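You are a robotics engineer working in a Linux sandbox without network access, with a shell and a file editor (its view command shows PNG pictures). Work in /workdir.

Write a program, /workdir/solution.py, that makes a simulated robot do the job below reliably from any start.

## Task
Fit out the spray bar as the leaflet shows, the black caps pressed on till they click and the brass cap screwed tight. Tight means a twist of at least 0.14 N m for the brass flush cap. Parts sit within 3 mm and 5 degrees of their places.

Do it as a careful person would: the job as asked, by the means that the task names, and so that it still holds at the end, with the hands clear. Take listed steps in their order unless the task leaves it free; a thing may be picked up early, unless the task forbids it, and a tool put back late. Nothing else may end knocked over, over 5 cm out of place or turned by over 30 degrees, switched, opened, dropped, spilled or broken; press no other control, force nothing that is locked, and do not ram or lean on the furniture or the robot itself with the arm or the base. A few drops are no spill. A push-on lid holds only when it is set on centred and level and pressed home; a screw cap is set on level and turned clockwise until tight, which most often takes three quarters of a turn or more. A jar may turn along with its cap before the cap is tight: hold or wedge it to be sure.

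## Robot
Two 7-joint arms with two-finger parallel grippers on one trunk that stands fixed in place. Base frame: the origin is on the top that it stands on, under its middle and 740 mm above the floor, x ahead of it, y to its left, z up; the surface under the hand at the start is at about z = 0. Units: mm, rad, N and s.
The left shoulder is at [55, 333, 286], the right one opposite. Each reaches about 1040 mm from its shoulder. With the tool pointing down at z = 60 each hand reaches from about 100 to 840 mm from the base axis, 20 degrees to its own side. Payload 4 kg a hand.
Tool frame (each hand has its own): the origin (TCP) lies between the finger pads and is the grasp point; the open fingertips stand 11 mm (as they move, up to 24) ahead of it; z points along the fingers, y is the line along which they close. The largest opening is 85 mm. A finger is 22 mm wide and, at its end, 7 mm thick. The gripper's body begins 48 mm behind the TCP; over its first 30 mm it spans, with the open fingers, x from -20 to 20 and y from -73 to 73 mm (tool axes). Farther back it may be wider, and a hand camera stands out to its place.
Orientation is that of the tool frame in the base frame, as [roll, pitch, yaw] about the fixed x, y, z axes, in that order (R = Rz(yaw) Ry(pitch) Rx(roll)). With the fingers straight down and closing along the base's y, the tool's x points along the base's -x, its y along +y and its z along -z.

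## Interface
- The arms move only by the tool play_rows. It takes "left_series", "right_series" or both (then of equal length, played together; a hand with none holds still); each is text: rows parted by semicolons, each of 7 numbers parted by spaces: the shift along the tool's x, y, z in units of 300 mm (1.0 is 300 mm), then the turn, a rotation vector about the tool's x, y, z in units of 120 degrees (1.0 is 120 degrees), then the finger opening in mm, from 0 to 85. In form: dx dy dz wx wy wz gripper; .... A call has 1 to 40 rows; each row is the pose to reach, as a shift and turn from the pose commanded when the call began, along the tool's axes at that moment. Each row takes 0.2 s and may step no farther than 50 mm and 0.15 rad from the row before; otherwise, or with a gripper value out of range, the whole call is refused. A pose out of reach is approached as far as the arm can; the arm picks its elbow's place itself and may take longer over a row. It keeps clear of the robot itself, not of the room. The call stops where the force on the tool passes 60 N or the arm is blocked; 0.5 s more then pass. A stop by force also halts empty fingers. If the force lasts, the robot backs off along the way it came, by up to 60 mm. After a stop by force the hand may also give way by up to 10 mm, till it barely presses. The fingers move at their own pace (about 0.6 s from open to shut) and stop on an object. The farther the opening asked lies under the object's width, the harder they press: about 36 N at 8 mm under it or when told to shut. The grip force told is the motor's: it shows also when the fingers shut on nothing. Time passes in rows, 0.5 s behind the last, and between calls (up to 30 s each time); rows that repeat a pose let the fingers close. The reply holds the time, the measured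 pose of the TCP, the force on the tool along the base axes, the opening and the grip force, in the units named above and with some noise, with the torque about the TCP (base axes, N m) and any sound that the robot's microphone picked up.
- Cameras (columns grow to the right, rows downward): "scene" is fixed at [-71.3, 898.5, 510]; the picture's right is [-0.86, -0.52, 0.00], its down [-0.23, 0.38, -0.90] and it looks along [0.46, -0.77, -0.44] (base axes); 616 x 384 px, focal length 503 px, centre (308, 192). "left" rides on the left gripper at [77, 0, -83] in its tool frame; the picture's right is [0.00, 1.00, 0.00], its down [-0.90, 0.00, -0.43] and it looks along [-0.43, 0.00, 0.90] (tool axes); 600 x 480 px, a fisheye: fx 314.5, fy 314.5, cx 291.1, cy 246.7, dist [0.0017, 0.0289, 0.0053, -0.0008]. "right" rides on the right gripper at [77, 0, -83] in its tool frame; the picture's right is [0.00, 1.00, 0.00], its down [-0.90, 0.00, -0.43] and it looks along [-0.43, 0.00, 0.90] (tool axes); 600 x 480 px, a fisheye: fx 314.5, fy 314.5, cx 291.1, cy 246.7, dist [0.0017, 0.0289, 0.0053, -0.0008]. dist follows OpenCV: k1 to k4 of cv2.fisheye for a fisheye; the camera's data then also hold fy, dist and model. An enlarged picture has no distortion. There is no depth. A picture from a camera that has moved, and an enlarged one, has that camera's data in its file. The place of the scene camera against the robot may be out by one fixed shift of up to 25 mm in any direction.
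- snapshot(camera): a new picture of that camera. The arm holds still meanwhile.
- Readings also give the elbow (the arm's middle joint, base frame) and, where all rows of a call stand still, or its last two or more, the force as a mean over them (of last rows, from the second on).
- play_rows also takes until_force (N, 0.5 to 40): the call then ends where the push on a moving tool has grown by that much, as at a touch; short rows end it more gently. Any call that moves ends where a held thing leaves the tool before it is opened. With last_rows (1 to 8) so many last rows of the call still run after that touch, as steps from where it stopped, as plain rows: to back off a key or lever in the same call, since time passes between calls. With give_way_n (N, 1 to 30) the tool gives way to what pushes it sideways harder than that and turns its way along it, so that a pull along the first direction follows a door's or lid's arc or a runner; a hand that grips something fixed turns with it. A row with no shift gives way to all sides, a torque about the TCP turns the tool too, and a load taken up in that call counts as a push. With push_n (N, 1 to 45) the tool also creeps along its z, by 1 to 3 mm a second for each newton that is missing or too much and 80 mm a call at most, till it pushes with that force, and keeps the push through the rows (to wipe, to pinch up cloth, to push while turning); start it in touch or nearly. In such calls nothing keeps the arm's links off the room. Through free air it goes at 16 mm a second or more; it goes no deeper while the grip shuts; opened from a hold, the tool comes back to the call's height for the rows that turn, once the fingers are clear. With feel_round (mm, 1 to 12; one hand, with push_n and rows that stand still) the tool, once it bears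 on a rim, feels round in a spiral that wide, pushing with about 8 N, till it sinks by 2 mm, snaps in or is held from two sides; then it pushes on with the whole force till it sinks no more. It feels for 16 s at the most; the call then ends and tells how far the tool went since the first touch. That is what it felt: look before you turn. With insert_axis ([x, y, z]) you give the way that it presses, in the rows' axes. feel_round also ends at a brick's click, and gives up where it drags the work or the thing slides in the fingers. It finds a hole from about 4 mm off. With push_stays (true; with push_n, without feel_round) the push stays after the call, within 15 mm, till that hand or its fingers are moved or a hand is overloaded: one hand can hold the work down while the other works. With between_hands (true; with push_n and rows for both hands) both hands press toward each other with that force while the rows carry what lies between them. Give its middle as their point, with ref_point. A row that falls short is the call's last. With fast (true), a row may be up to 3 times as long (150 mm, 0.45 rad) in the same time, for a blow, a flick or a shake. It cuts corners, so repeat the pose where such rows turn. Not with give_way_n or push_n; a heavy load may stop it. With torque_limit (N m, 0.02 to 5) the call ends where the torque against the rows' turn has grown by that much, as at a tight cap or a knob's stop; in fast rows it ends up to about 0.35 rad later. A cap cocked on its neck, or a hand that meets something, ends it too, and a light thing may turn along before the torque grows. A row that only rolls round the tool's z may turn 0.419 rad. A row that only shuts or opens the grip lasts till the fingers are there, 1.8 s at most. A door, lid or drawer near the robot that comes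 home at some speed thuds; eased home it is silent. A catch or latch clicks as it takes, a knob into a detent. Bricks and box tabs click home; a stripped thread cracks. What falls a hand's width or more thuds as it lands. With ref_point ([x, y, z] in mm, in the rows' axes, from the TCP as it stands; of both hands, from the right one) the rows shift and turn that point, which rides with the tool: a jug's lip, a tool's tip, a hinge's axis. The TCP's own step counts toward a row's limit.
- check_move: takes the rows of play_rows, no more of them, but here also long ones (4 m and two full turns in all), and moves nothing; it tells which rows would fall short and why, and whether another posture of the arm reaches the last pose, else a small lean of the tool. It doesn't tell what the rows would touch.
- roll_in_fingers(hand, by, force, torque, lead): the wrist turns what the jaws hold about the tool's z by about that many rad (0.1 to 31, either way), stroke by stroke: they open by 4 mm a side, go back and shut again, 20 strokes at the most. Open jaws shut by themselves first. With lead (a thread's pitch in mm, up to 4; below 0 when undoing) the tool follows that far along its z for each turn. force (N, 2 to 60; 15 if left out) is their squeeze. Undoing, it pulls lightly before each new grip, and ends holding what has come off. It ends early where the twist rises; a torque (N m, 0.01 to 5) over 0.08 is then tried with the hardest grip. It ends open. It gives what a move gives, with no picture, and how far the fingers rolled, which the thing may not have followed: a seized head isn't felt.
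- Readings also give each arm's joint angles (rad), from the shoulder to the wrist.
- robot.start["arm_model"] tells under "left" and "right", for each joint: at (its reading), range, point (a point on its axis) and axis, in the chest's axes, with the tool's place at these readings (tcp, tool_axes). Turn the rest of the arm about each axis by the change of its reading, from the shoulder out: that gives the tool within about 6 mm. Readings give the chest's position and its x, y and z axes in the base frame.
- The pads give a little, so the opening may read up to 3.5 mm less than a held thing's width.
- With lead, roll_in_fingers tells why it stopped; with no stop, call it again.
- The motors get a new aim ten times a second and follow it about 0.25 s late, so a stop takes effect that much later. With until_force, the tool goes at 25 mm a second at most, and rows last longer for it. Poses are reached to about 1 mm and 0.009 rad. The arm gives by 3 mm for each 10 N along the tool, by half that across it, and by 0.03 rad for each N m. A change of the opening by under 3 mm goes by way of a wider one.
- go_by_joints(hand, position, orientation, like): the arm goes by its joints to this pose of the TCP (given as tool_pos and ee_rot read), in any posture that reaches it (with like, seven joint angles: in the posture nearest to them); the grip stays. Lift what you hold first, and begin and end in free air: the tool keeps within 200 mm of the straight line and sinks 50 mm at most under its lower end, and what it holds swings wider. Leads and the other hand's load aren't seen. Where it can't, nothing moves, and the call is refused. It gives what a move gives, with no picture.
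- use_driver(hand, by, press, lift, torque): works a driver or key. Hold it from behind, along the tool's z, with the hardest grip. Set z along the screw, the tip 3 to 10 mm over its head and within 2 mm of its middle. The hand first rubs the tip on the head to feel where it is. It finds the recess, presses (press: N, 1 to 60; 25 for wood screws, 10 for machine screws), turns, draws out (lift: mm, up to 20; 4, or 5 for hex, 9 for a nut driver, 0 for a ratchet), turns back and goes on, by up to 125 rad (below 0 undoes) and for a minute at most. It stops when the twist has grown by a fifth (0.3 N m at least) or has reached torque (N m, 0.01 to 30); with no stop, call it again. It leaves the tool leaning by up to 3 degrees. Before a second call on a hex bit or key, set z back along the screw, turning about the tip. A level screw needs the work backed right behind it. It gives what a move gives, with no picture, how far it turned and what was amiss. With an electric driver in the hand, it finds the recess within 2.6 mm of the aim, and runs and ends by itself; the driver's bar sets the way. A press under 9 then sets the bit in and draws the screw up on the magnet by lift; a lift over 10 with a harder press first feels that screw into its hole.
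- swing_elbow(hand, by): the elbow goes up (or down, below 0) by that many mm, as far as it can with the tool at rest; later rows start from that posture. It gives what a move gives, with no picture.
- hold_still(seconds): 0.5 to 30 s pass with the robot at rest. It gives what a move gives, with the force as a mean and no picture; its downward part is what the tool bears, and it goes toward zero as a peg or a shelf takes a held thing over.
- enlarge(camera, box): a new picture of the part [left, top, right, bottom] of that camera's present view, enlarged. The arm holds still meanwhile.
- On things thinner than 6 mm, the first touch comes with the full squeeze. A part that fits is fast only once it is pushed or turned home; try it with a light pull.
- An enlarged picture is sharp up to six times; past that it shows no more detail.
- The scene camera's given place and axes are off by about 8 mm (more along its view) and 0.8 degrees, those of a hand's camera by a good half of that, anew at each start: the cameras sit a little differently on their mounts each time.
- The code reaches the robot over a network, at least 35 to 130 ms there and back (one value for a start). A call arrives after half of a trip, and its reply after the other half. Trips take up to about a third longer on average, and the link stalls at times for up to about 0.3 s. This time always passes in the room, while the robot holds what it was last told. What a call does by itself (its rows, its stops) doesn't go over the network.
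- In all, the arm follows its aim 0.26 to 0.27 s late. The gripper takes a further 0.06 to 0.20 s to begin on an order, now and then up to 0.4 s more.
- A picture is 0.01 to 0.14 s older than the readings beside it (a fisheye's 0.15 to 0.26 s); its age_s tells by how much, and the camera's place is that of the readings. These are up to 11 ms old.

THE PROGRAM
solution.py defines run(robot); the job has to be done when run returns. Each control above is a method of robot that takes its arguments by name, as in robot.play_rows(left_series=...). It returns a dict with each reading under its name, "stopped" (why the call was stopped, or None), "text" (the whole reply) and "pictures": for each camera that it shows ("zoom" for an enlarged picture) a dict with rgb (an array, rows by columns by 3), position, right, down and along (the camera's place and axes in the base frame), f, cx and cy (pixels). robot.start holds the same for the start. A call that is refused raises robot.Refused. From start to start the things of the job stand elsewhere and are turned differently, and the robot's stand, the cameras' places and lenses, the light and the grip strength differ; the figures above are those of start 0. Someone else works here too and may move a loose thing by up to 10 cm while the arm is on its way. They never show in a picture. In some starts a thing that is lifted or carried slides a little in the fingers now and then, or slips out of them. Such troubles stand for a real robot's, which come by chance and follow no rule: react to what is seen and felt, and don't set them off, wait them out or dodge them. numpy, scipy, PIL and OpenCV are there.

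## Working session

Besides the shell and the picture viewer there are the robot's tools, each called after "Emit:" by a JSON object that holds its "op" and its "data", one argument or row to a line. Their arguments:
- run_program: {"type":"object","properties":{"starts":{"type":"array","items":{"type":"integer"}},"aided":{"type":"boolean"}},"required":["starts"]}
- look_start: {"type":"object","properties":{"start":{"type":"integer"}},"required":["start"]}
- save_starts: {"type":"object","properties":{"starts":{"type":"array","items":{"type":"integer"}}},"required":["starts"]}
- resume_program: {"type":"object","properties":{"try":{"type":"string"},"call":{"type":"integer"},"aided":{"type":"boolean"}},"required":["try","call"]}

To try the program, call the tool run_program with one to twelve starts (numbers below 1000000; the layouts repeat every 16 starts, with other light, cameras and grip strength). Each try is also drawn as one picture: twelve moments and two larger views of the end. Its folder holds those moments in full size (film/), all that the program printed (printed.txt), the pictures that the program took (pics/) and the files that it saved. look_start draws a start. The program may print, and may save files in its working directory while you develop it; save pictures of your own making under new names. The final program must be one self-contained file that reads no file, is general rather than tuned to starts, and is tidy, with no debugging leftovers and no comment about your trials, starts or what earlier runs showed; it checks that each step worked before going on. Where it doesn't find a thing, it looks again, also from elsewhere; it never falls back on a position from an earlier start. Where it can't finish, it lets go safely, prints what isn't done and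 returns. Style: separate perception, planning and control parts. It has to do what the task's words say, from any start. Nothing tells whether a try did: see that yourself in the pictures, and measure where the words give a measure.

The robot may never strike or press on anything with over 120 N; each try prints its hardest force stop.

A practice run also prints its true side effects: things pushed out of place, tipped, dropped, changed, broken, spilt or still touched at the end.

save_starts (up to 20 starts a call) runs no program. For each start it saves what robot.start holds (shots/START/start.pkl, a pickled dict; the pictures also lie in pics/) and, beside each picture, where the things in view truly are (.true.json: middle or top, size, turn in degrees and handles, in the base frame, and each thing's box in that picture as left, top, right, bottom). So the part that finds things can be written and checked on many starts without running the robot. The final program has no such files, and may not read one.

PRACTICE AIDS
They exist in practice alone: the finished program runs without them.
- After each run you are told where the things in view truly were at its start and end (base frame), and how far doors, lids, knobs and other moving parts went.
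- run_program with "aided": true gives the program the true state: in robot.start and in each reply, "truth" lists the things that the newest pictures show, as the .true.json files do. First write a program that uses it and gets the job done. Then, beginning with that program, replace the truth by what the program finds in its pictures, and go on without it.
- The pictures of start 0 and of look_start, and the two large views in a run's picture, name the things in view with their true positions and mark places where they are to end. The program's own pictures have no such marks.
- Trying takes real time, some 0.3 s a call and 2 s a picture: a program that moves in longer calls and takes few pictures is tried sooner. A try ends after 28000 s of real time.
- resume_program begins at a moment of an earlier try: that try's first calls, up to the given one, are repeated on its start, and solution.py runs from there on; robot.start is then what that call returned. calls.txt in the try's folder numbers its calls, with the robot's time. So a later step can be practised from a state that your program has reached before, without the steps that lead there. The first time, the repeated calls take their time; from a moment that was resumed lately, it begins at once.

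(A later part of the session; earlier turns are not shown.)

```bash
cd /workdir; sed -n 1,480p src/4_control.py
```

```text
# ======================================================================================
# Control: the arms and the job
# ======================================================================================

class Trouble(Exception):
    """An attempt went wrong in a way that a fresh look may mend."""


class GiveUp(Exception):
    """The job can't be taken further."""


WIDE_OPEN, HOLD_TOLERANCE = 85.0, 3.0
AXIAL_STIFFNESS = 3.3
ELBOW_UP = [0, 0.3, 0, 1.5, 0, 1.3, 1.57]


def has_clicked(reply):
    return any(sound in (reply.get("heard") or "") for sound in ("snap", "click"))


class Arm:
    """One arm with its gripper and camera. `held` is the part in its fingers, in the tool frame."""

    def __init__(self, robot, hand, readings):
        self.robot, self.hand, self.readings = robot, hand, readings
        self.camera = Camera(robot.start["pictures"][hand])
        self.other = None
        self.grip, self.held, self.held_width, self.held_excess = WIDE_OPEN, None, 0.0, 0.0
        self.offset = np.zeros(3)

    def read(self, name):
        return np.array(self.readings[f"{self.hand}_{name}"], float)

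    @property
    def pose(self):
        """The tool's pose, in the same terms as the pictures of its camera."""
        return Pose.of(self.read("tool_pos") + self.offset, Rotation.from_euler("xyz", self.read("ee_rot")).as_matrix())

    @property
    def width(self):
        return float(self.read("grip_width"))

    def has_hold(self):
        return self.held is not None and abs(self.width - self.held_width) < HOLD_TOLERANCE

    def outline(self):
        pose = self.pose
        return [block @ pose.rotation.T + pose.position for block in finger_blocks(self.width) + HAND_BLOCKS]

    def series(self, poses):
        """The poses as rows; a turn that passes half a circle is carried on the same way round."""
        start, rows, spin = self.pose, [], np.zeros(3)
        for pose in poses:
            shift = (pose.position - start.position) @ start.rotation
            short = Rotation.from_matrix(start.rotation.T @ pose.rotation).as_rotvec()
            spin = min(short, short - 2 * np.pi * unit(short), key=lambda v: np.linalg.norm(v - spin))
            rows.append(" ".join(f"{value:.6f}" for value in (*shift / 300, *spin / np.radians(120), self.grip)))
        return {f"{self.hand}_series": "; ".join(rows)}

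    def play(self, poses, **options):
        """Plays the poses as rows and returns the last reply."""
        while True:
            start = self.pose
            count = next((i for i, pose in enumerate(poses[:40]) if start.angle_to(pose) > 2.9), 40)
            try:
                reply = self.robot.play_rows(**self.series(poses[:count]), **options)
            except self.robot.Refused as refusal:
                raise Trouble(f"a move was refused: {refusal}") from refusal
            self.readings.update(reply)
            poses = poses[count:]
            if self.held is not None and not self.has_hold():
                raise Trouble(f"the {self.held.kind} slipped out of the fingers")
            if reply["stopped"] or not poses:
                return reply

    def move(self, way, **options):
        """Follows the way to its end, or raises Trouble."""
        tolerance = 6 + 0.015 * np.linalg.norm(way[-1].position - self.pose.position)
        reply = self.play(way + way[-1:], **options)
        pose = self.pose
        if np.linalg.norm(pose.position - way[-1].position) > tolerance or pose.angle_to(way[-1]) > 0.04:
            raise Trouble(f"the {self.hand} hand did not get there: {reply['stopped'] or 'out of reach'}")

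    def line_up(self, goal):
        """Goes to a near pose and corrects until the tool stands closely over it."""
        for _ in range(3):
            reply = self.play(line(self.pose, goal, 5), until_force=5)
            if reply["stopped"] or np.linalg.norm((self.pose.position - goal.position)[:2]) < 0.45:
                return

    def rise(self, by):
        self.move(line(self.pose, self.pose.raised(by), 25))

        self.grip = min(opening, WIDE_OPEN)
        self.play([self.pose])

    def let_go(self, opening):
        self.held = None
        self.set_grip(opening)

    def reaches(self, poses):
        """Whether the robot finds that it can pass through the poses."""
        every = -(-len(poses) // 40)
        try:
            return "fall short" not in self.robot.check_move(**self.series(poses[::-every][::-1]))["text"]
        except self.robot.Refused:
            return False

    def is_contorted(self):
        joints = self.read("joint angles")
        askew = joints[0] + SIDE[self.hand] * posture(self.hand, self.pose).bearing
        return max(abs(askew), abs(joints[2]), abs(joints[4])) > 1.5

    def wound_yaw(self):
        """The tool's yaw, with the whole turns that the last joint tells."""
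        near = posture(self.hand, self.pose).bearing + SIDE[self.hand] * (np.pi - self.read("joint angles")[6])
        return near + wrap(self.pose.yaw - near)

    def go_by_joints(self, pose):
        angles = Rotation.from_matrix(pose.rotation).as_euler("xyz")
        self.readings.update(self.robot.go_by_joints(
            hand=self.hand, position=pose.position.tolist(), orientation=angles.tolist(), like=ELBOW_UP))

    def _view(self, picture):
        view = View(picture, self.camera, self.width, self.other.outline())
        self.offset = view.tool_position - self.read("tool_pos")
        return view

    def look_around(self, reply=None):
        """A wide picture: a new one, or the one in a reply that is at hand."""
        picture = (reply or self.robot.snapshot(camera=self.hand))["pictures"][self.hand]
        if len(self.camera.table_tints) < 4:
            self.camera.learn_table(picture["rgb"])
        return self._view(picture)

    def look_at(self, point, radius):
        """An enlarged picture of the space within the radius of the point."""
        pose = self.pose
        sight = self.camera.sight(pose.position, pose.rotation)
        half = np.clip(radius * sight.scale(point), 50, 200)
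        centre = np.clip(sight.project(point), half, self.camera.size - half)
        box = [int(value) for value in (*(centre - half), *(centre + half))]
        return self._view(self.robot.enlarge(camera=self.hand, box=box)["pictures"]["zoom"])


Task = namedtuple("Task", "arm grasp placing")


class Job:
    """Works through the leaflet, checking each step before the next."""

    SPARE_ATTEMPTS = 12

    def __init__(self, robot):
        self.robot, readings = robot, dict(robot.start)
        self.arms = {hand: Arm(robot, hand, readings) for hand in SIDE}
        self.arms["left"].other, self.arms["right"].other = self.arms["right"], self.arms["left"]
        self.scene = Scene()
        self.active = None
        self.surveys = 0
        self.setbacks = []
        self.twist = 0.0

    def run(self):
        self.persist(self.get_ready)
        views = self.persist(self.look_for_bar)
        for arm in (self.active, self.active.other):
            self.persist(self.calibrate, arm)
        self.scene.survey(views)
        for step in STEPS:
            self.do_step(step)
        self.persist(self.tighten)

    def persist(self, action, *arguments, attempts=4):
        for _ in range(attempts):
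            try:
                return action(*arguments)
            except Trouble as trouble:
                self.recover(trouble)
        raise GiveUp(f"{action.__name__} failed {attempts} times")

    def unfinished(self):
        missing = [f"{kind} on port {port + 1}" for step in STEPS for port, kind in self.open_ports(step).items()]
        return missing + ([] if self.twist >= TIGHT_TWIST else ["tightening the brass cap"])

    # ---- Getting about ----

    def get_ready(self):
        """Lifts both hands over everything and brings them home, the outer one first."""
        self.scene.find_tall_things([arm.look_around(self.robot.start) for arm in self.arms.values()])
        for arm in sorted(self.arms.values(), key=lambda arm: -SIDE[arm.hand] * arm.pose.position[1]):
            lifted, goal = arm.pose.at_height(CRUISING_HEIGHT), home(arm.hand, self.scene.wall)
            arm.play(line(arm.pose, lifted) + line(lifted, goal, whole_turn=wound_yaw(arm.hand, goal) - arm.wound_yaw()))
            self.straighten(arm)

    def use(self, arm):
        """Sends the other arm home, so that only one is over the table."""
        if self.active is not None and self.active is not arm:
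            self.park(self.active)
        self.active = arm
        return arm

    def park(self, arm):
        self.travel(arm, home(arm.hand, self.scene.wall))
        self.straighten(arm)

    def straighten(self, arm):
        """Brings the elbow of an arm that is at home up again, if it has strayed."""
        if arm.is_contorted():
            try:
                arm.go_by_joints(home(arm.hand, self.scene.wall))
            except self.robot.Refused as refusal:
                print(f"The {arm.hand} elbow stays where it is: {refusal}")

    def find_way(self, arm, goal, beyond=()):
        """A clear way to the goal that the robot confirms along with the poses beyond it, or None."""
        points = tool_skin(arm.held_width if arm.held is not None else max(arm.width, arm.grip), arm.held)
        for way in islice(ways(arm.hand, arm.pose, goal, points, self.scene.solids()), 4):
            if arm.reaches(way + list(beyond)):
                return way
        return None

    def travel(self, arm, goal):
        way = self.find_way(arm, goal)
        if way is None:
            raise Trouble(f"no clear way for the {arm.hand} hand")
        arm.move(way)

    def travel_to_any(self, arm, goals, most=6):
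        for goal in islice(goals, most):
            way = self.find_way(arm, goal)
            if way is not None:
                arm.move(way)
                return True
        return False

    def recover(self, trouble):
        """Frees the hand after a failed attempt and looks at what is under it."""
        print(f"Trying again: {trouble}")
        arm = self.active
        if arm is None:
            return
        try:
            self.free(arm)
            if arm.pose.position[2] < 230:
                arm.play(line(arm.pose, arm.pose.at_height(230), 25))
            if arm.is_contorted():
                self.park(arm)
            if arm.hand in self.scene.bars:
                self.scene.update_parts(arm.look_around())
        except Trouble as further:
            print(f"While recovering: {further}")

    def free(self, arm):
        """Lifts the hand off the work and puts down what it holds, unless that is stuck fast."""
        if arm.has_hold() and arm.pose.position[2] < 150:
            if arm.play(line(arm.pose, arm.pose.at_height(150), 5), until_force=15)["stopped"]:
                arm.held = None
        if arm.has_hold():
            self.put_down(arm)
        arm.let_go(max(arm.width + 6, 24))
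        if arm.pose.position[2] < 150:
            arm.play(line(arm.pose, arm.pose.at_height(150), 25))

    # ---- Looking ----

    def look_over_table(self):
        """Wide pictures of the whole table from both hands."""
        views = []
        round_, self.surveys = self.surveys, self.surveys + 1
        for arm in sorted(self.arms.values(), key=lambda arm: arm is not self.active):
            self.use(arm).grip = WIDE_OPEN
            for pose in survey_poses(arm.hand, round_, self.scene.wall):
                if self.travel_to_any(arm, [pose, pose.shifted([30, 0, 0])]):
                    views.append(arm.look_around())
        if not views:
            raise Trouble("no view of the table")
        return views

    def look_for_bar(self):
        views = self.look_over_table()
        self.scene.find_tall_things(views)
        self.scene.bar = find_bar(views)
        if self.scene.bar is None:
            raise Trouble("the bar was not seen")
        return views

    def survey(self):
        self.scene.survey(self.look_over_table())

    def calibrate(self, arm):
        """Finds how the arm's camera sits and where the ports are for this arm."""
        self.use(arm).grip = WIDE_OPEN
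        views, bar = [], self.scene.bar
        for point, height, over, yaws in calibration_sights(bar):
            if self.travel_to_any(arm, viewpoints(arm.hand, point, arm.pose, self.scene.solids(), height, over, yaws)):
                views.append(arm.look_at(point, 155 if height > 100 else 110))
        if len(views) < 4:
            raise Trouble("too few views of the bar")
        if not self.scene.bars:
            bar = orient_bar(views[0], bar)
        mount, bar, misfit = calibrate(views, bar, range(FLUSH_PORT))
        if misfit > 0.8:
            raise Trouble("the views of the bar disagree")
        arm.camera.mount, self.scene.bar, self.scene.bars[arm.hand] = mount, bar, bar

    def examine(self, part, arm):
        """Goes over the part and locates it closely. Returns it with the picture."""
        scene = self.scene
        for arm in (arm, arm.other):
            self.use(arm).grip = 50.0
            if self.travel_to_any(arm, viewpoints(arm.hand, part.middle, arm.pose, scene.solids(), 140, 70)):
                break
        else:
            raise Trouble(f"no view of a {part.kind}")
        wide = arm.look_around()
        if scene.furniture_has_moved(wide):
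            self.survey()
            return None, None
        scene.update_parts(wide)
        near = [p for p in scene.loose if p.kind in lookalikes(part.kind) and apart(p, part) < 40]
        if not near:
            raise Trouble(f"a {part.kind} is no longer where it was")
        part = min(near, key=lambda p: apart(p, part))
        view = arm.look_at(part.middle, 40)
        fit = locate([view], lookalikes(part.kind), part.middle, scene.floors(part))
        if fit.quality < PLAIN_FIT - 0.15:
            scene.dismiss(part)
            raise Trouble(f"what looked like a {part.kind} is none")
        scene.replace(part, fit.part, 1.0)
        return fit.part, view

    # ---- One step of the leaflet ----

    def open_ports(self, step):
        return {port: kind for port, kind in step.items() if all(p.kind != kind for p in self.scene.fitted[port])}

    def do_step(self, step):
        attempts = 2 * len(step) + self.SPARE_ATTEMPTS
        while self.open_ports(step):
            attempts -= 1
            if attempts < 0:
                raise GiveUp("too many attempts failed")
            try:
                self.fit_next(self.open_ports(step))
                if not self.open_ports(step) and FLUSH_PORT not in step:
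                    self.inspect(step)
            except Trouble as trouble:
                self.recover(trouble)

    def choose(self, kinds):
        """The part to take next, or None: one on the active hand's side that has given no trouble."""
        def cost(part):
            switch = hand_for(part.middle, self.active.hand) != self.active.hand
            troubles = sum(apart(part, other) < 20 for other in self.setbacks)
            off_bar = np.linalg.norm(part.middle - self.scene.bar.origin)
            return 2 * troubles + switch + 4 * (part.kind not in kinds) + off_bar / 1000

        def worth_a_look(part):
            doubtful = self.scene.loose[part] > 1.0 and any(kind in kinds for kind in lookalikes(part.kind))
            return part.kind in kinds or doubtful

        return min(filter(worth_a_look, self.scene.loose), key=cost, default=None)

    def fit_next(self, open_ports):
        if self.active.is_contorted():
            self.park(self.active)
        part = self.choose(set(open_ports.values()))
        if part is None:
            self.survey()
            return
        self.setbacks.append(part)
        part, view = self.examine(part, self.arms[hand_for(part.middle, self.active.hand)])
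        ports = [port for port, kind in open_ports.items() if part is not None and kind == part.kind]
        if not ports:
            return
        task = self.pick(part, view, ports)
        if task.placing.port is None:
            self.check_held(task.arm)
            self.put_down(task.arm, ports)
        else:
            self.place(task.arm, ports)
        self.setbacks.pop()

    def plan(self, part, ports):
        """An arm, a grasp and a placing for the part, and the way to it. If it can't go on to a
        port from where it lies, the task is to put it down in a better way first."""
        poses_now = {hand: arm.pose for hand, arm in self.arms.items()}
        for grasp, placing in tasks(part, poses_now, self.active.hand, self.scene, ports):
            arm = self.use(self.arms[grasp.hand])
            arm.grip = grasp.opening
            lifted = grasp.pose.raised(80)
            onward = arc(arm.hand, lifted, placing.pose.raised(70)) + [placing.pose]
            way = self.find_way(arm, grasp.pose.raised(OVER_GRASP), [grasp.pose] * 3 + [lifted] + onward)
            if way is not None:
                return Task(arm, grasp, placing), way
        raise Trouble(f"no way to take a {part.kind}")

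    def pick(self, part, view, ports):
        """Takes up the part, after a last look from just over it."""
        scene = self.scene
        for _ in range(3):
            task, way = self.plan(part, ports)
            arm, grasp = task.arm, task.grasp
            arm.move(way)
            close = arm.look_at(part.middle, 32)
            fit = locate([view, close], [part.kind], part.middle, scene.floors(part))
            if fit.quality < PLAIN_FIT - 0.15:
                raise Trouble(f"the {part.kind} is not under the hand")
            scene.replace(part, fit.part, 1.0)
            as_planned = np.linalg.norm(fit.part.middle - part.middle) < 4 and fit.part.axis @ part.axis > np.cos(0.2)
            part = fit.part
            if as_planned:
                break
        else:
            raise Trouble(f"the {part.kind} could not be located")

        pose = grasp_on(grasp, part)
        above = pose.raised(OVER_GRASP - 6)
        arm.move(line(arm.pose, above) + line(above, pose, 5), until_force=5)
        arm.set_grip(0.0)
        if abs(arm.width - grasp.width) > HOLD_TOLERANCE:
            arm.set_grip(grasp.opening)
            raise Trouble(f"the fingers missed the {part.kind}")
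        del scene.loose[part]
        view = arm.look_at(part.middle, 28)
        part, arm.held_excess = gauge_held_part(view, arm.pose.to_room(centred(arm.pose.to_tool(part))))
        arm.held, arm.held_width = centred(arm.pose.to_tool(part)), grasp.width
        arm.rise(45)
        return task

    def check_held(self, arm):
        """Looks at the held part. Tells whether it has swung in the fingers."""
        view = arm.look_at(arm.pose.to_room(arm.held).middle, 28)
        expected = arm.pose.to_room(arm.held)
        part = follow_held_part(view, expected, arm.held_excess)
        if part is None:
            raise Trouble(f"the {expected.kind} does not sit in the fingers as it should")
        arm.held = centred(arm.pose.to_tool(part))
        return part.axis @ expected.axis < np.cos(0.12)

    def put_down(self, arm, ports=()):
        """Puts the held part down on a free place, from where it can be taken to one of the ports."""
        for laying in islice(layings(arm.hand, arm.held, arm.held_width, arm.pose, self.scene, ports), 6):
            way = self.find_way(arm, laying.pose.raised(OVER_GRASP + 15), [laying.pose])
            if way is not None:
                arm.move(way)
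                arm.play(line(arm.pose, laying.pose.raised(-1), 4), until_force=4)
                part = arm.pose.to_room(arm.held)
                arm.let_go(arm.held_width + 12)
                self.scene.loose[part] = 5.0
                arm.rise(60)
                return
        raise Trouble(f"no place to put the {arm.held.kind} down")

    def place(self, arm, ports):
        """Carries the held part to one of the ports, seats it, lets go and checks it."""
        placing, kind = self.carry(arm, ports), arm.held.kind
        clicked = self.seat(arm, placing)
        if SHAPES[kind] is QUICK_CAP and not clicked:
            self.press_home(arm)
        arm.let_go(arm.held_width + 9)
        arm.rise(50)
        self.scene.fitted[placing.port].append(self.scene.bars[arm.hand].seated(kind, placing.port))
        self.check_port(arm, placing.port, arm.look_at(self.scene.fitted[placing.port][-1].middle, 32))

    def carry(self, arm, ports):
        """Brings the held part upright over a port, with its place in the fingers known."""
        for _ in range(4):
            for placing in islice(placings(arm.hand, arm.held, arm.held_width, arm.pose, self.scene, ports), 8):
                way = self.find_way(arm, over_entry(placing.pose, arm.held), [placing.pose])
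                if way is not None:
                    break
            else:
                raise Trouble(f"no way to bring the {arm.held.kind} on to a port")
            arm.move(way)
```

```bash
cd /workdir; sed -n 480,1000p src/4_control.py
```

```text
            arm.move(way)
            if not self.check_held(arm):
                return placing
        raise Trouble(f"the {arm.held.kind} keeps swinging in the fingers")

    def seat(self, arm, placing):
        """Lowers the held part on to its seat, feeling for it where it catches. Tells whether it clicked."""
        seat, bar = SEATS[arm.held.shape], self.scene.bars[arm.hand]

        def aim(z):
            return Pose.putting(arm.held.foot, bar.port(placing.port, z), placing.pose.yaw, swing(arm.held))

        def height():
            return arm.pose.to_room(arm.held).foot[2]

        def lower(start):
            return arm.play([start] + line(start, start.raised(seat.rest - 2 - height()), 3), until_force=9)

        def feel():
            down = (-UP @ arm.pose.rotation).round(4).tolist()
            return arm.play([arm.pose] * 2, push_n=9, feel_round=3, insert_axis=down)

        for _ in range(3):
            arm.line_up(aim(seat.entry + 2.5))
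            for action in (lambda: lower(aim(height())), feel, lambda: lower(arm.pose), feel):
                reply = action()
                if height() < seat.caught:
                    return has_clicked(reply)
            arm.move(line(arm.pose, arm.pose.raised(seat.clear + OVER_ENTRY - height()), 10))
            self.check_held(arm)
        raise Trouble(f"the {arm.held.kind} would not go on to port {placing.port + 1}")

    @staticmethod
    def press_home(arm):
        """Presses the held cap down till it clicks, or till it withstands a light pull."""
        for push in (22, 30, 38):
            reply = arm.play(line(arm.pose, arm.pose.raised(-push / AXIAL_STIFFNESS), 2), until_force=push)
            if has_clicked(reply):
                return
            slack = max(arm.read("force")[2], 0) / AXIAL_STIFFNESS
            arm.play(line(arm.pose, arm.pose.raised(slack + 2), 1) + [arm.pose.raised(slack + 2)] * 2)
            if arm.read("force")[2] < -3:
                return
        raise Trouble("the black cap did not click")

    def check_port(self, arm, port, view):
        """Checks the top part on a port, with a second look before it is given up as loose."""
        part = self.scene.bars[arm.hand].seated(self.scene.fitted[port][-1].kind, port)
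        highest = SEATS[part.shape].rest
        fit = fit_on_port(view, part)
        yaws = arm.pose.yaw + np.radians([-70, 70, -110, 110, 180])
        if not is_seated(fit, highest) and \
                self.travel_to_any(arm, viewpoints(arm.hand, part.middle, arm.pose, self.scene.solids(), 70, 0, yaws)):
            fit = fit_on_port(arm.look_at(part.middle, 32), part)
        if not is_seated(fit, highest):
            self.scene.fitted[port].pop()
            if fit.quality > 0.1:
                self.scene.loose[fit.part] = 1.0
            raise Trouble(f"the {part.kind} does not sit on port {port + 1}")

    def inspect(self, step):
        """Looks once more at all the parts of a step."""
        arm = self.active
        for ports in ((3, 4), (0, 1, 2)):
            point = self.scene.bar.port(np.mean(ports), 75)
            if not self.travel_to_any(arm, viewpoints(arm.hand, point, arm.pose, self.scene.solids(), 80, 10)):
                raise Trouble("no view of the bar")
            view = arm.look_at(point, 70)
            for port in ports:
                self.check_port(arm, port, view)

    # ---- The brass cap ----

    def tighten(self):
        """Screws the brass cap down, stroke by stroke, until the twist is well over the least asked."""
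        for arm in (self.active, self.active.other):
            starts = list(screwing_poses(arm.hand, self.scene))
            if starts:
                self.use(arm).grip = 2 * FLUSH_CAP.radius + 8
            for start in starts:
                end = Pose(start.position, start.yaw - STROKE)
                way = self.find_way(arm, start.raised(40), [start] + line(start, end))
                if way is not None:
                    arm.move(way)
                    return self.screw(arm, start)
        raise Trouble("no way to turn the brass cap")

    def screw(self, arm, start):
        seat, opening = SEATS[FLUSH_CAP], arm.grip
        arm.move(line(arm.pose, start.raised(seat.rest - seat.home - 1), 5), until_force=5)
        for stroke in range(24):
            arm.set_grip(2 * FLUSH_CAP.radius - 5)
            if abs(arm.width - 2 * FLUSH_CAP.radius) > 3:
                raise Trouble("the brass cap is not between the fingers")
            reply = arm.play(rolled(arm.pose.raised(-0.7), STROKE, 0.25), torque_limit=0.08)
            if reply["stopped"]:
                arm.set_grip(0.0)
                arm.play(rolled(arm.pose, 0.4, 0.02), torque_limit=0.2)
                self.twist = float(arm.read("wrist_torque")[2])
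                if self.twist >= 1.25 * TIGHT_TWIST:
                    break
            arm.set_grip(opening)
            height = max(seat.rest - seat.home - 1 - 0.4 * stroke, 0)
            arm.move(line(arm.pose, start.raised(height)))
        arm.set_grip(opening)
        arm.rise(50)
        if self.twist < 1.25 * TIGHT_TWIST:
            raise Trouble("the brass cap did not come tight")

    def withdraw(self):
        """Leaves both hands empty and clear of the work."""
        arm = self.active
        if arm is not None:
            try:
                self.free(arm)
                self.park(arm)
            except Trouble as trouble:
                print(f"While withdrawing: {trouble}")


def run(robot):
    job = Job(robot)
    try:
        job.run()
    except GiveUp as reason:
        print(f"Stopping: {reason}.")
    job.withdraw()
    missing = job.unfinished()
    if missing:
        print("Not done: " + ", ".join(missing) + ".")
    else:
        print(f"The spray bar is fitted out; the brass cap took a twist of {job.twist:.2f} N m.")
```

```bash
cd /workdir; cat src/3_planning.py
```

```text
# ======================================================================================
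# Planning: reach, clear ways, holds on a part and poses to look from
# ======================================================================================

UPPER_ARM, FOREARM, WRIST = 421.0, 314.0, 309.5
POINTING_DOWN = np.diag([-1.0, 1.0, -1.0])
ROW_SHIFT, ROW_TURN = 45.0, 0.13
MOST_LEAN = np.radians(68)


class Pose:
    """A pose of the tool. With no lean it points down; a positive lean lifts the camera's side."""

    def __init__(self, position, yaw, lean=0.0, roll=0.0):
        self.position, self.angles = np.array(position, float), np.array([yaw, lean, roll], float)
        self.yaw, self.lean = yaw, lean
        self.rotation = Rotation.from_euler("ZYX", self.angles).as_matrix() @ POINTING_DOWN
        self.wrist = self.position - self.rotation[:, 2] * WRIST

    @classmethod
    def of(cls, position, rotation):
        return cls(position, *Rotation.from_matrix(rotation @ POINTING_DOWN).as_euler("ZYX"))

    @classmethod
    def putting(cls, tool_point, point, yaw, lean=0.0):
        """The pose that brings a point of the tool frame to a point of the room."""
        return cls(point - cls(point, yaw, lean).rotation @ tool_point, yaw, lean)

    def shifted(self, shift):
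        return Pose(self.position + shift, *self.angles)

    def raised(self, by):
        return self.shifted(UP * by)

    def at_height(self, z):
        return self.raised(z - self.position[2])

    def angle_to(self, other):
        return Rotation.from_matrix(self.rotation.T @ other.rotation).magnitude()

    def to_room(self, part):
        return part.moved(self.rotation, self.position)

    def to_tool(self, part):
        return part.moved(self.rotation.T, -self.position @ self.rotation)


def cheapest(options, surcharge):
    """Yields the options (cost, thing) by cost plus surcharge, working out few of the surcharges."""
    ready = []
    for order, (cost, thing) in enumerate(sorted(options, key=lambda option: option[0])):
        while ready and ready[0][0] <= cost:
            yield heapq.heappop(ready)[2]
        extra = surcharge(thing)
        if np.isfinite(extra):
            heapq.heappush(ready, (cost + extra, order, thing))
    while ready:
        yield heapq.heappop(ready)[2]


# ---- Reach ----

Posture = namedtuple("Posture", "span bearing bend twist forearm")


def posture(hand, pose):
    """The arm with its elbow up: its span and bearing from shoulder to wrist, the wrist's bend,
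    the hand's twist, which is 0 at the stop of the last joint, and the way that the forearm points."""
    reach = pose.wrist - SHOULDERS[hand]
    span, bearing = np.linalg.norm(reach), np.arctan2(reach[1], reach[0])
    inner = np.arccos(np.clip((span ** 2 + FOREARM ** 2 - UPPER_ARM ** 2) / (2 * span * FOREARM), -1, 1))
    slope = np.arcsin(reach[2] / span) - inner
    forearm, across = level(bearing) * np.cos(slope) + UP * np.sin(slope), level(bearing + np.pi / 2)
    x, y, z = pose.rotation.T
    hinge = np.cross(forearm, z)
    hinge = hinge * np.sign(hinge @ across) + 0.3 * across
    return Posture(span, bearing, np.arccos(np.clip(forearm @ z, -1, 1)), np.arctan2(-hinge @ x, hinge @ y), forearm)


def slack(hand, pose):
    """How far the pose is from the arm's limits: below 0 is out of reach, 1 is at ease."""
    span, bearing, bend, twist, _ = posture(hand, pose)
    return min((span - 246) / 40, (725 - span) / 50, (2.0 - bend) / 0.3, (abs(twist) - 0.15) / 0.5,
               (2.5 - abs(bearing)) / 0.6, 1.0)


def strain(hand, *poses):
    """The cost of working at these poses."""
    least = min(slack(hand, pose) for pose in poses)
    if least < 0.12:
        return np.inf
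    straight_wrist = max(0.0, 0.25 - min(posture(hand, pose).bend for pose in poses))
    crossing_over = max(0.0, -SIDE[hand] * poses[0].wrist[1] - 150) / 200
    return 0.8 * (1 - least) ** 2 + straight_wrist + crossing_over


def wound_yaw(hand, pose):
    """The pose's yaw, with the whole turns that keep the last joint within its range."""
    _, bearing, _, twist, _ = posture(hand, pose)
    near = bearing + SIDE[hand] * (SIDE[hand] * twist % (2 * np.pi))
    return near + wrap(pose.yaw - near)


def turning(hand, start, goal):
    return abs(wound_yaw(hand, goal) - wound_yaw(hand, start))


def hand_for(point, busy):
    """The hand on the point's side; near the middle, the one that is busy already."""
    return busy if abs(point[1]) < 130 else "left" if point[1] > 0 else "right"


# ---- Clearance ----

def skin(block, spacing):
    """Points on the faces of a block given by its corners."""
    points = []
    for a, b, c in block[ConvexHull(block).simplices]:
        count = int(max(np.linalg.norm(b - a), np.linalg.norm(c - a), np.linalg.norm(c - b)) / spacing) + 1
        shares = [(i, j) for i in range(count + 1) for j in range(count + 1 - i)]
        points.append(a + np.array(shares) / count @ [b - a, c - a])
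    points = np.vstack([block] + points)
    return points[np.unique(np.round(points / (0.6 * spacing)), axis=0, return_index=True)[1]]


@lru_cache(maxsize=None)
def hand_skin(opening):
    return np.vstack([skin(block, 8) for block in finger_blocks(opening)] + [skin(block, 22) for block in HAND_BLOCKS])


def tool_skin(opening, held=None):
    points = hand_skin(round(opening))
    return points if held is None else np.vstack([points, held.solid.vertices])


FOREARM_SKIN = lathe([(46, -back) for back in range(0, 300, 30)], 10)


def clearance(hand, pose, points, solids, enough=15.0):
    """The gap between the solids and the forearm or points of the tool frame; -1 if these reach the table."""
    points = points @ pose.rotation.T + pose.position
    if points[:, 2].min() < 0.3:
        return -1.0
    points = np.vstack([points, FOREARM_SKIN @ frame_along(posture(hand, pose).forearm).T + pose.wrist])
    gap, low, high = enough, points.min(0) - enough, points.max(0) + enough
    for solid in solids:
        if (solid.low < high).all() and (solid.high > low).all():
            near = points[points[:, 2] < solid.high[2] + enough]
            near = near[((near > solid.low - enough) & (near < solid.high + enough)).all(1)]
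            if len(near):
                gap = min(gap, solid.distance(near).min())
    return gap


def effort(hand, poses, openings, solids, least_gap):
    """The cost of reaching the poses and of how closely the hand passes things there."""
    cost = strain(hand, *poses)
    if np.isinf(cost):
        return cost
    gap = min(clearance(hand, pose, tool_skin(opening), solids) for pose in poses for opening in openings)
    return np.inf if gap < least_gap else cost + 1.2 * max(0.0, 1 - (gap - least_gap) / 9) ** 2


# ---- Ways ----

def in_rows(curve, shift=ROW_SHIFT):
    """Poses along a curve, a function of 0..1, spaced closely enough to be played as rows."""
    coarse = [curve(s) for s in np.linspace(0, 1, 9)]
    steps = [max(np.linalg.norm(b.position - a.position) / shift, a.angle_to(b) / ROW_TURN)
             for a, b in zip(coarse, coarse[1:])]
    count = max(1, int(np.ceil(8 * max(steps))))
    return [curve(i / count) for i in range(1, count + 1)]


def line(start, goal, shift=ROW_SHIFT, whole_turn=None):
    """The straight way, turning the short way unless the yaw's whole change is given."""
    change = wrap(goal.angles - start.angles)
    if whole_turn is not None:
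        change[0] = whole_turn
    return in_rows(lambda s: Pose(start.position + s * (goal.position - start.position),
                                  *(start.angles + s * change)), shift)


def rolled(start, angle, step):
    """The start, and poses that roll the tool about its own axis from there."""
    angles = np.linspace(0, angle, int(np.ceil(abs(angle) / step)) + 1)
    return [Pose.of(start.position, start.rotation @ about_z(a)) for a in angles]


def beeline(hand, start, goal):
    return line(start, goal, whole_turn=wound_yaw(hand, goal) - wound_yaw(hand, start))


def arc(hand, start, goal):
    """The way on which the wrist swings round the shoulder."""
    def polar(pose):
        x, y, _ = pose.wrist - SHOULDERS[hand]
        return np.r_[np.hypot(x, y), np.arctan2(y, x), pose.position[2], wound_yaw(hand, pose), pose.angles[1:]]

    first, last = polar(start), polar(goal)

    def curve(s):
        radius, bearing, z, *angles = first + s * (last - first)
        wrist = SHOULDERS[hand] + radius * level(bearing)
        return Pose(wrist + Pose(wrist, *angles).rotation[:, 2] * WRIST, *angles).at_height(z)

    return in_rows(curve)


def ways(hand, start, goal, points, solids):
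    """Yields clear ways within reach, the low and straight ones first."""
    gap = min(clearance(hand, start, points, solids), clearance(hand, goal, points, solids), 13.0) - 1.0
    ease = min(slack(hand, start), slack(hand, goal), 0.1) - 0.02
    top = max(start.position[2], goal.position[2])
    for height in (None, top, top + 25, top + 60, top + 110, top + 170, max(top + 10, 360.0)):
        first, last = (start, goal) if height is None else (start.at_height(height), goal.at_height(height))
        for route in (beeline, arc):
            way = route(hand, first, last)
            if first.position[2] > start.position[2] + 1:
                way = line(start, first, 35) + way
            if last.position[2] > goal.position[2] + 1:
                way = way + [last] + line(last, goal, 35)
            if all(slack(hand, pose) > ease for pose in way) and \
                    all(clearance(hand, pose, points, solids) > gap for pose in with_halves([start] + way)):
                yield way


def with_halves(way):
    for a, b in zip(way, way[1:]):
        yield Pose((a.position + b.position) / 2, *(a.angles + wrap(b.angles - a.angles) / 2))
        yield b


# ---- Holding a part and putting it down ----

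Grasp = namedtuple("Grasp", "hand pose held width opening")
Placing = namedtuple("Placing", "pose port")
OVER_GRASP, OVER_ENTRY = 35.0, 10.0


def swing(held):
    """The lean of the tool at which a held part stands upright."""
    return np.arctan2(held.axis[0], -held.axis[2])


def centred(held):
    """A part in the tool frame as the shut pads leave it: midway between them."""
    return Part(held.kind, held.foot * [1, 0, 1], held.axis * [1, 0, 1])


def lay_pads(kind, lean, axis, band, aside):
    """How the pads best lie on a band of a resting part, whose axis is given in the tool frame:
    the cost and the part in that frame, or None."""
    radius, low, high = band
    shape, tip, up = SHAPES[kind], fingertip(2 * radius), Pose(UP, 0, lean).rotation[2]
    middles = corners(np.arange(-12, 12.1, 0.5), (0,), tip + np.arange(-20, 6.1, 0.5))
    feet = middles - axis * (low + high) / 2

    def on_pads(heights, offsets, inset):
        marks = feet[:, None] + (axis * heights[:, None] + np.cross([0, 1, 0], axis) * offsets[:, None])
        return (np.abs(marks[..., 0]) <= PAD_HALF_WIDTH - inset) & (marks[..., 2] <= tip - inset)

    heights = np.linspace(low, high, 19)
    contact = on_pads(heights, 0 * heights, 2.0).mean(1) * (high - low)
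    pad_corners = corners((-PAD_HALF_WIDTH, PAD_HALF_WIDTH), (0,), (tip,))[None] - feet[:, None]
    overhang = np.maximum(low - (pad_corners @ axis).min(1), 0)
    floor = (Part(kind, np.zeros(3), axis).place(np.vstack(shape.pieces)) @ up).min()
    allowed = (contact >= min(4.0, 0.95 * (high - low))) & ((pad_corners @ up).min(1) > floor + 1.8)
    for wide, height in shape.profile[shape.profile[:, 0] > radius + 1]:
        offsets = np.linspace(-1, 1, 9) * np.sqrt(wide ** 2 - radius ** 2)
        allowed &= ~on_pads(np.full(9, height), offsets, -1.5).any(1)
    if not allowed.any():
        return None
    cost = 0.04 * (13 - contact) + 0.06 * overhang + 0.03 * np.abs(middles[:, 0] - aside) + 0.04 * abs(aside)
    best = np.where(allowed, cost, np.inf).argmin()
    return cost[best], Part(kind, feet[best], axis)


def stands_straight(part):
    return abs(part.axis[2]) > np.cos(0.03)


@lru_cache(maxsize=None)
def holds(kind, tilt, direct):
    """Grips on a part that tilts so far from upright towards the tool's heading, each as
    (cost, the tool's lean, the part in the tool frame, its width)."""
    shape, found = SHAPES[kind], []
    for lean in np.radians(np.arange(-40, 61, 10)):
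        axis = (level(0) * np.sin(tilt) + UP * np.cos(tilt)) @ Pose(UP, 0, lean).rotation
        leans = np.abs([lean, np.arctan2(axis[0], -axis[2])])
        if direct and leans[1] > MOST_LEAN:
            continue
        for band in shape.bands + ([] if direct else shape.spare_bands):
            for aside in (0, -5, 5):
                laid = lay_pads(kind, lean, axis, band, aside)
                if laid is not None and not any(np.allclose(laid[1].foot, grip[2].foot) for grip in found):
                    found.append((laid[0] + 0.3 * leans.sum() + 0.6 * leans @ leans, lean, laid[1], 2 * band[0]))
    return found


def grasps(part, poses_now, busy, solids, direct):
    """Yields ways for either hand to grip the part, the best first. Direct ones let it be stood upright."""
    if stands_straight(part):
        yaws = np.radians(np.arange(0, 360, 15)) + poses_now[busy].yaw
    else:
        yaws = np.arctan2(part.axis[1], part.axis[0]) + np.array([0, np.pi])
    options = []
    for yaw in yaws:
        tilt = round(np.arctan2(part.axis @ level(yaw), part.axis[2]), 2)
        for cost, lean, held, width in holds(part.kind, tilt, direct):
            pose = Pose.putting(held.middle, part.middle, yaw, lean)
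            options += [(cost + tight + 0.4 * (hand != busy), Grasp(hand, pose, held, width, width + room))
                        for room, tight in ((14, 0), (7, 0.3)) for hand in SIDE]

    def surcharge(grasp):
        poses = [grasp.pose, grasp.pose.raised(OVER_GRASP), grasp.pose.raised(80)]
        return effort(grasp.hand, poses, (grasp.opening, grasp.width), solids, 0.5) \
            + 0.05 * turning(grasp.hand, poses_now[grasp.hand], grasp.pose)

    return cheapest(options, surcharge)


def grasp_on(grasp, part):
    """The grasp's pose, moved on to the part as it has now been located."""
    yaw = grasp.pose.yaw
    if not stands_straight(part):
        yaw += wrap(2 * (np.arctan2(part.axis[1], part.axis[0]) - yaw)) / 2
    return Pose.putting(grasp.held.middle, part.middle, yaw, grasp.pose.lean)


def over_entry(pose, held):
    """The pose from which the held part is lowered on to its seat."""
    seat = SEATS[held.shape]
    return pose.raised(seat.clear - seat.rest + OVER_ENTRY)


def placings(hand, held, width, now, scene, ports, but_part=None):
    """Yields ways to set a held part on one of the ports, best with the fingers either side of the bar."""
    bar, lean, options = scene.bars[hand], swing(held), []
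    for port in ports if abs(lean) < MOST_LEAN + 0.15 else ():
        for angle in np.radians(np.arange(0, 360, 15)):
            pose = Pose.putting(held.foot, bar.port(port, SEATS[held.shape].rest), bar.bearing + angle, lean)
            cost = 0.5 * abs(np.sin(angle)) + 0.04 * turning(hand, now, pose)
            options.append((cost + 0.001 * np.linalg.norm(pose.position - now.position), Placing(pose, port)))

    def surcharge(placing):
        poses = [placing.pose, over_entry(placing.pose, held), placing.pose.raised(70)]
        return effort(hand, poses, (width + 9,), scene.solids(but_part, placing.port), 1.5)

    return cheapest(options, surcharge)


def direct_tasks(part, poses_now, busy, scene, ports, but_part):
    """Yields grasps on the part, each with a placing on one of the ports."""
    hopeless = set()
    for grasp in islice(grasps(part, poses_now, busy, scene.solids(but_part), True), 80):
        if (grasp.hand, grasp.held) not in hopeless:
            placing = next(placings(grasp.hand, grasp.held, grasp.width, grasp.pose, scene, ports, but_part), None)
            if placing is None:
                hopeless.add((grasp.hand, grasp.held))
            else:
                yield grasp, placing


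def free_spots(hand, near, scene, solids, count):
    """Places on the table with room around them, well apart, each with its cost."""
    spots = corners(np.arange(120, 661, 30), SIDE[hand] * np.arange(-150, 661, 30), (10,))
    reach = np.linalg.norm((spots - SHOULDERS[hand])[:, :2], axis=1)
    room = np.min([solid.distance(spots) for solid in solids], axis=0)
    if scene.table is not None:
        room = np.minimum(room, -scene.table.distance(spots) - 40)
    costs = 0.015 * np.maximum(100 - room, 0) + 0.001 * np.linalg.norm(spots - near, axis=1)
    costs[(reach < 280) | (reach > 620) | (room < 35)] = np.inf
    for _ in range(count):
        best = costs.argmin()
        if np.isfinite(costs[best]):
            yield costs[best], spots[best]
        costs[np.linalg.norm(spots - spots[best], axis=1) < 80] = np.inf


def layings(hand, held, width, now, scene, ports=(), but_part=None):
    """Yields ways to put a held part down in a free place, upright if it can be. With ports, only
    those after which it can be taken straight to one of them."""
    solids = scene.solids(but_part)
    slope, height = held.shape.lying
    ways_to_rest = [(0.0, held.shape.length / 2, 0.0)] + [(s * (np.pi / 2 - slope), height, 2.0) for s in (-1, 1)]
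    options = []
    for spot_cost, spot in free_spots(hand, now.position, scene, solids, 14):
        for tilt, z, rest_cost in ways_to_rest:
            lean = wrap(swing(held) + tilt)
            for yaw in np.radians(np.arange(0, 360, 30)) if abs(lean) < MOST_LEAN else ():
                pose = Pose.putting(held.middle, np.r_[spot[:2], z], yaw, lean)
                under = max(1 - (tool_skin(width) @ pose.rotation[2] + pose.position[2]).min(), 0)
                if under < (8 if tilt else 2):
                    cost = spot_cost + rest_cost + 0.1 * under + 0.05 * turning(hand, now, pose)
                    options.append((cost, (Placing(pose.raised(under), None), pose.to_room(held))))

    def surcharge(option):
        placing, part = option
        cost = effort(hand, [placing.pose, placing.pose.raised(60)], (width + 12,), solids, 5)
        for rolled_by in (-0.12, 0.12) if ports and np.isfinite(cost) else ():
            spin, poses = about_z(rolled_by), dict.fromkeys(SIDE, placing.pose)
            laid = part.moved(spin, part.middle - spin @ part.middle)
            if next(direct_tasks(laid, poses, hand, scene, ports, but_part), None) is None:
                return np.inf
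        return cost

    return (placing for placing, _ in cheapest(options, surcharge))


def tasks(part, poses_now, busy, scene, ports):
    """Yields (grasp, placing): those that bring the part on to a port, then those that put it down in a better way."""
    yield from islice(direct_tasks(part, poses_now, busy, scene, ports, part), 12)
    tried = set()
    for grasp in islice(grasps(part, poses_now, busy, scene.solids(part), False), 60):
        if (grasp.hand, grasp.held) not in tried and len(tried) < 10:
            tried.add((grasp.hand, grasp.held))
            placing = next(layings(grasp.hand, grasp.held, grasp.width, grasp.pose, scene, ports, part), None)
            if placing is not None:
                yield grasp, placing


STROKE = 1.7


def screwing_poses(hand, scene):
    """Yields poses from which a clockwise stroke on the flush cap stays clear of its neighbour."""
    bar, options = scene.bars[hand], []
    for across in (bar.bearing, bar.bearing + np.pi):
        for off in np.radians([0, -8, 8]):
            z = SEATS[FLUSH_CAP].home + FLUSH_CAP.bands[0][1] + fingertip(2 * FLUSH_CAP.radius)
            options.append((abs(off), Pose(bar.port(FLUSH_PORT, z), across + off + STROKE / 2)))
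    solids = scene.solids(but_port=FLUSH_PORT)

    def surcharge(start):
        stroke = [Pose(start.position, start.yaw - angle) for angle in np.linspace(0, STROKE, 10)]
        if turning(hand, stroke[0], stroke[-1]) > np.pi:
            return np.inf
        return effort(hand, stroke, (2 * FLUSH_CAP.radius + 8,), solids, 1.0)

    return cheapest(options, surcharge)


# ---- Poses to look from ----

CRUISING_HEIGHT = 380.0


def home(hand, wall):
    """A high pose out of the other arm's way and well off the wall."""
    side = SIDE[hand]
    poses = [Pose(SHOULDERS[hand] + radius * level(side * bearing), side * np.pi / 2).at_height(CRUISING_HEIGHT)
             for bearing in (0.35, 0, -0.35, -0.7) for radius in (330, 240)]
    return max(poses, key=lambda pose: clearance(hand, pose, tool_skin(85), wall, 60))


def survey_poses(hand, round_, wall):
    """High poses whose wide pictures cover this hand's half of the table; each round has others."""
    x, shift, turned = [(380, 0, 0.0), (270, 110, 0.5), (480, 50, -0.4)][round_ % 3]
    side, poses = SIDE[hand], []
    for y in (500, 260, 20):
        options = [Pose([x + forward, side * (y + shift), 340], side * (np.pi / 2 + turned)) for forward in (0, 50, -100)]
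        poses += [pose for pose in options
                  if slack(hand, pose) > 0.2 and clearance(hand, pose, tool_skin(85), wall, 50) >= 50][:1]
    return poses


def viewpoints(hand, point, now, solids, height, over, yaws=None):
    """Yields poses from which the camera sees the point. It lies `height` ahead of the TCP and
    `over` towards the camera's side."""
    options = []
    for yaw in now.yaw + np.radians(np.arange(0, 360, 20)) if yaws is None else yaws:
        for lean in np.radians([0, -12, 12, -24, 24, -36, 36]):
            for share in (1.0, 0.5, 0.0):
                pose = Pose.putting(np.array([over * share, 0, height]), point, yaw, lean)
                cost = 1.5 * abs(lean) + 0.5 * (1 - share) + 0.08 * turning(hand, now, pose)
                options.append((cost, pose))
    return cheapest(options, lambda pose: effort(hand, [pose], (85,), solids, 5))


def calibration_sights(bar):
    """What a hand looks at to calibrate its camera: (point, height, over, yaws), far and near,
    from across the bar and from both its ends."""
    spread = np.radians([0, -20, 20])
    across = np.r_[bar.bearing + np.pi / 2 + spread, bar.bearing - np.pi / 2 + spread]
    return [(bar.port(2.5), 190, 60, across), (bar.port(1.3), 50, 0, bar.bearing + spread),
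            (bar.port(0.8), 70, 30, across), (bar.port(3.4), 70, 30, across),
            (bar.port(3), 50, 0, bar.bearing + np.pi + spread)]
```

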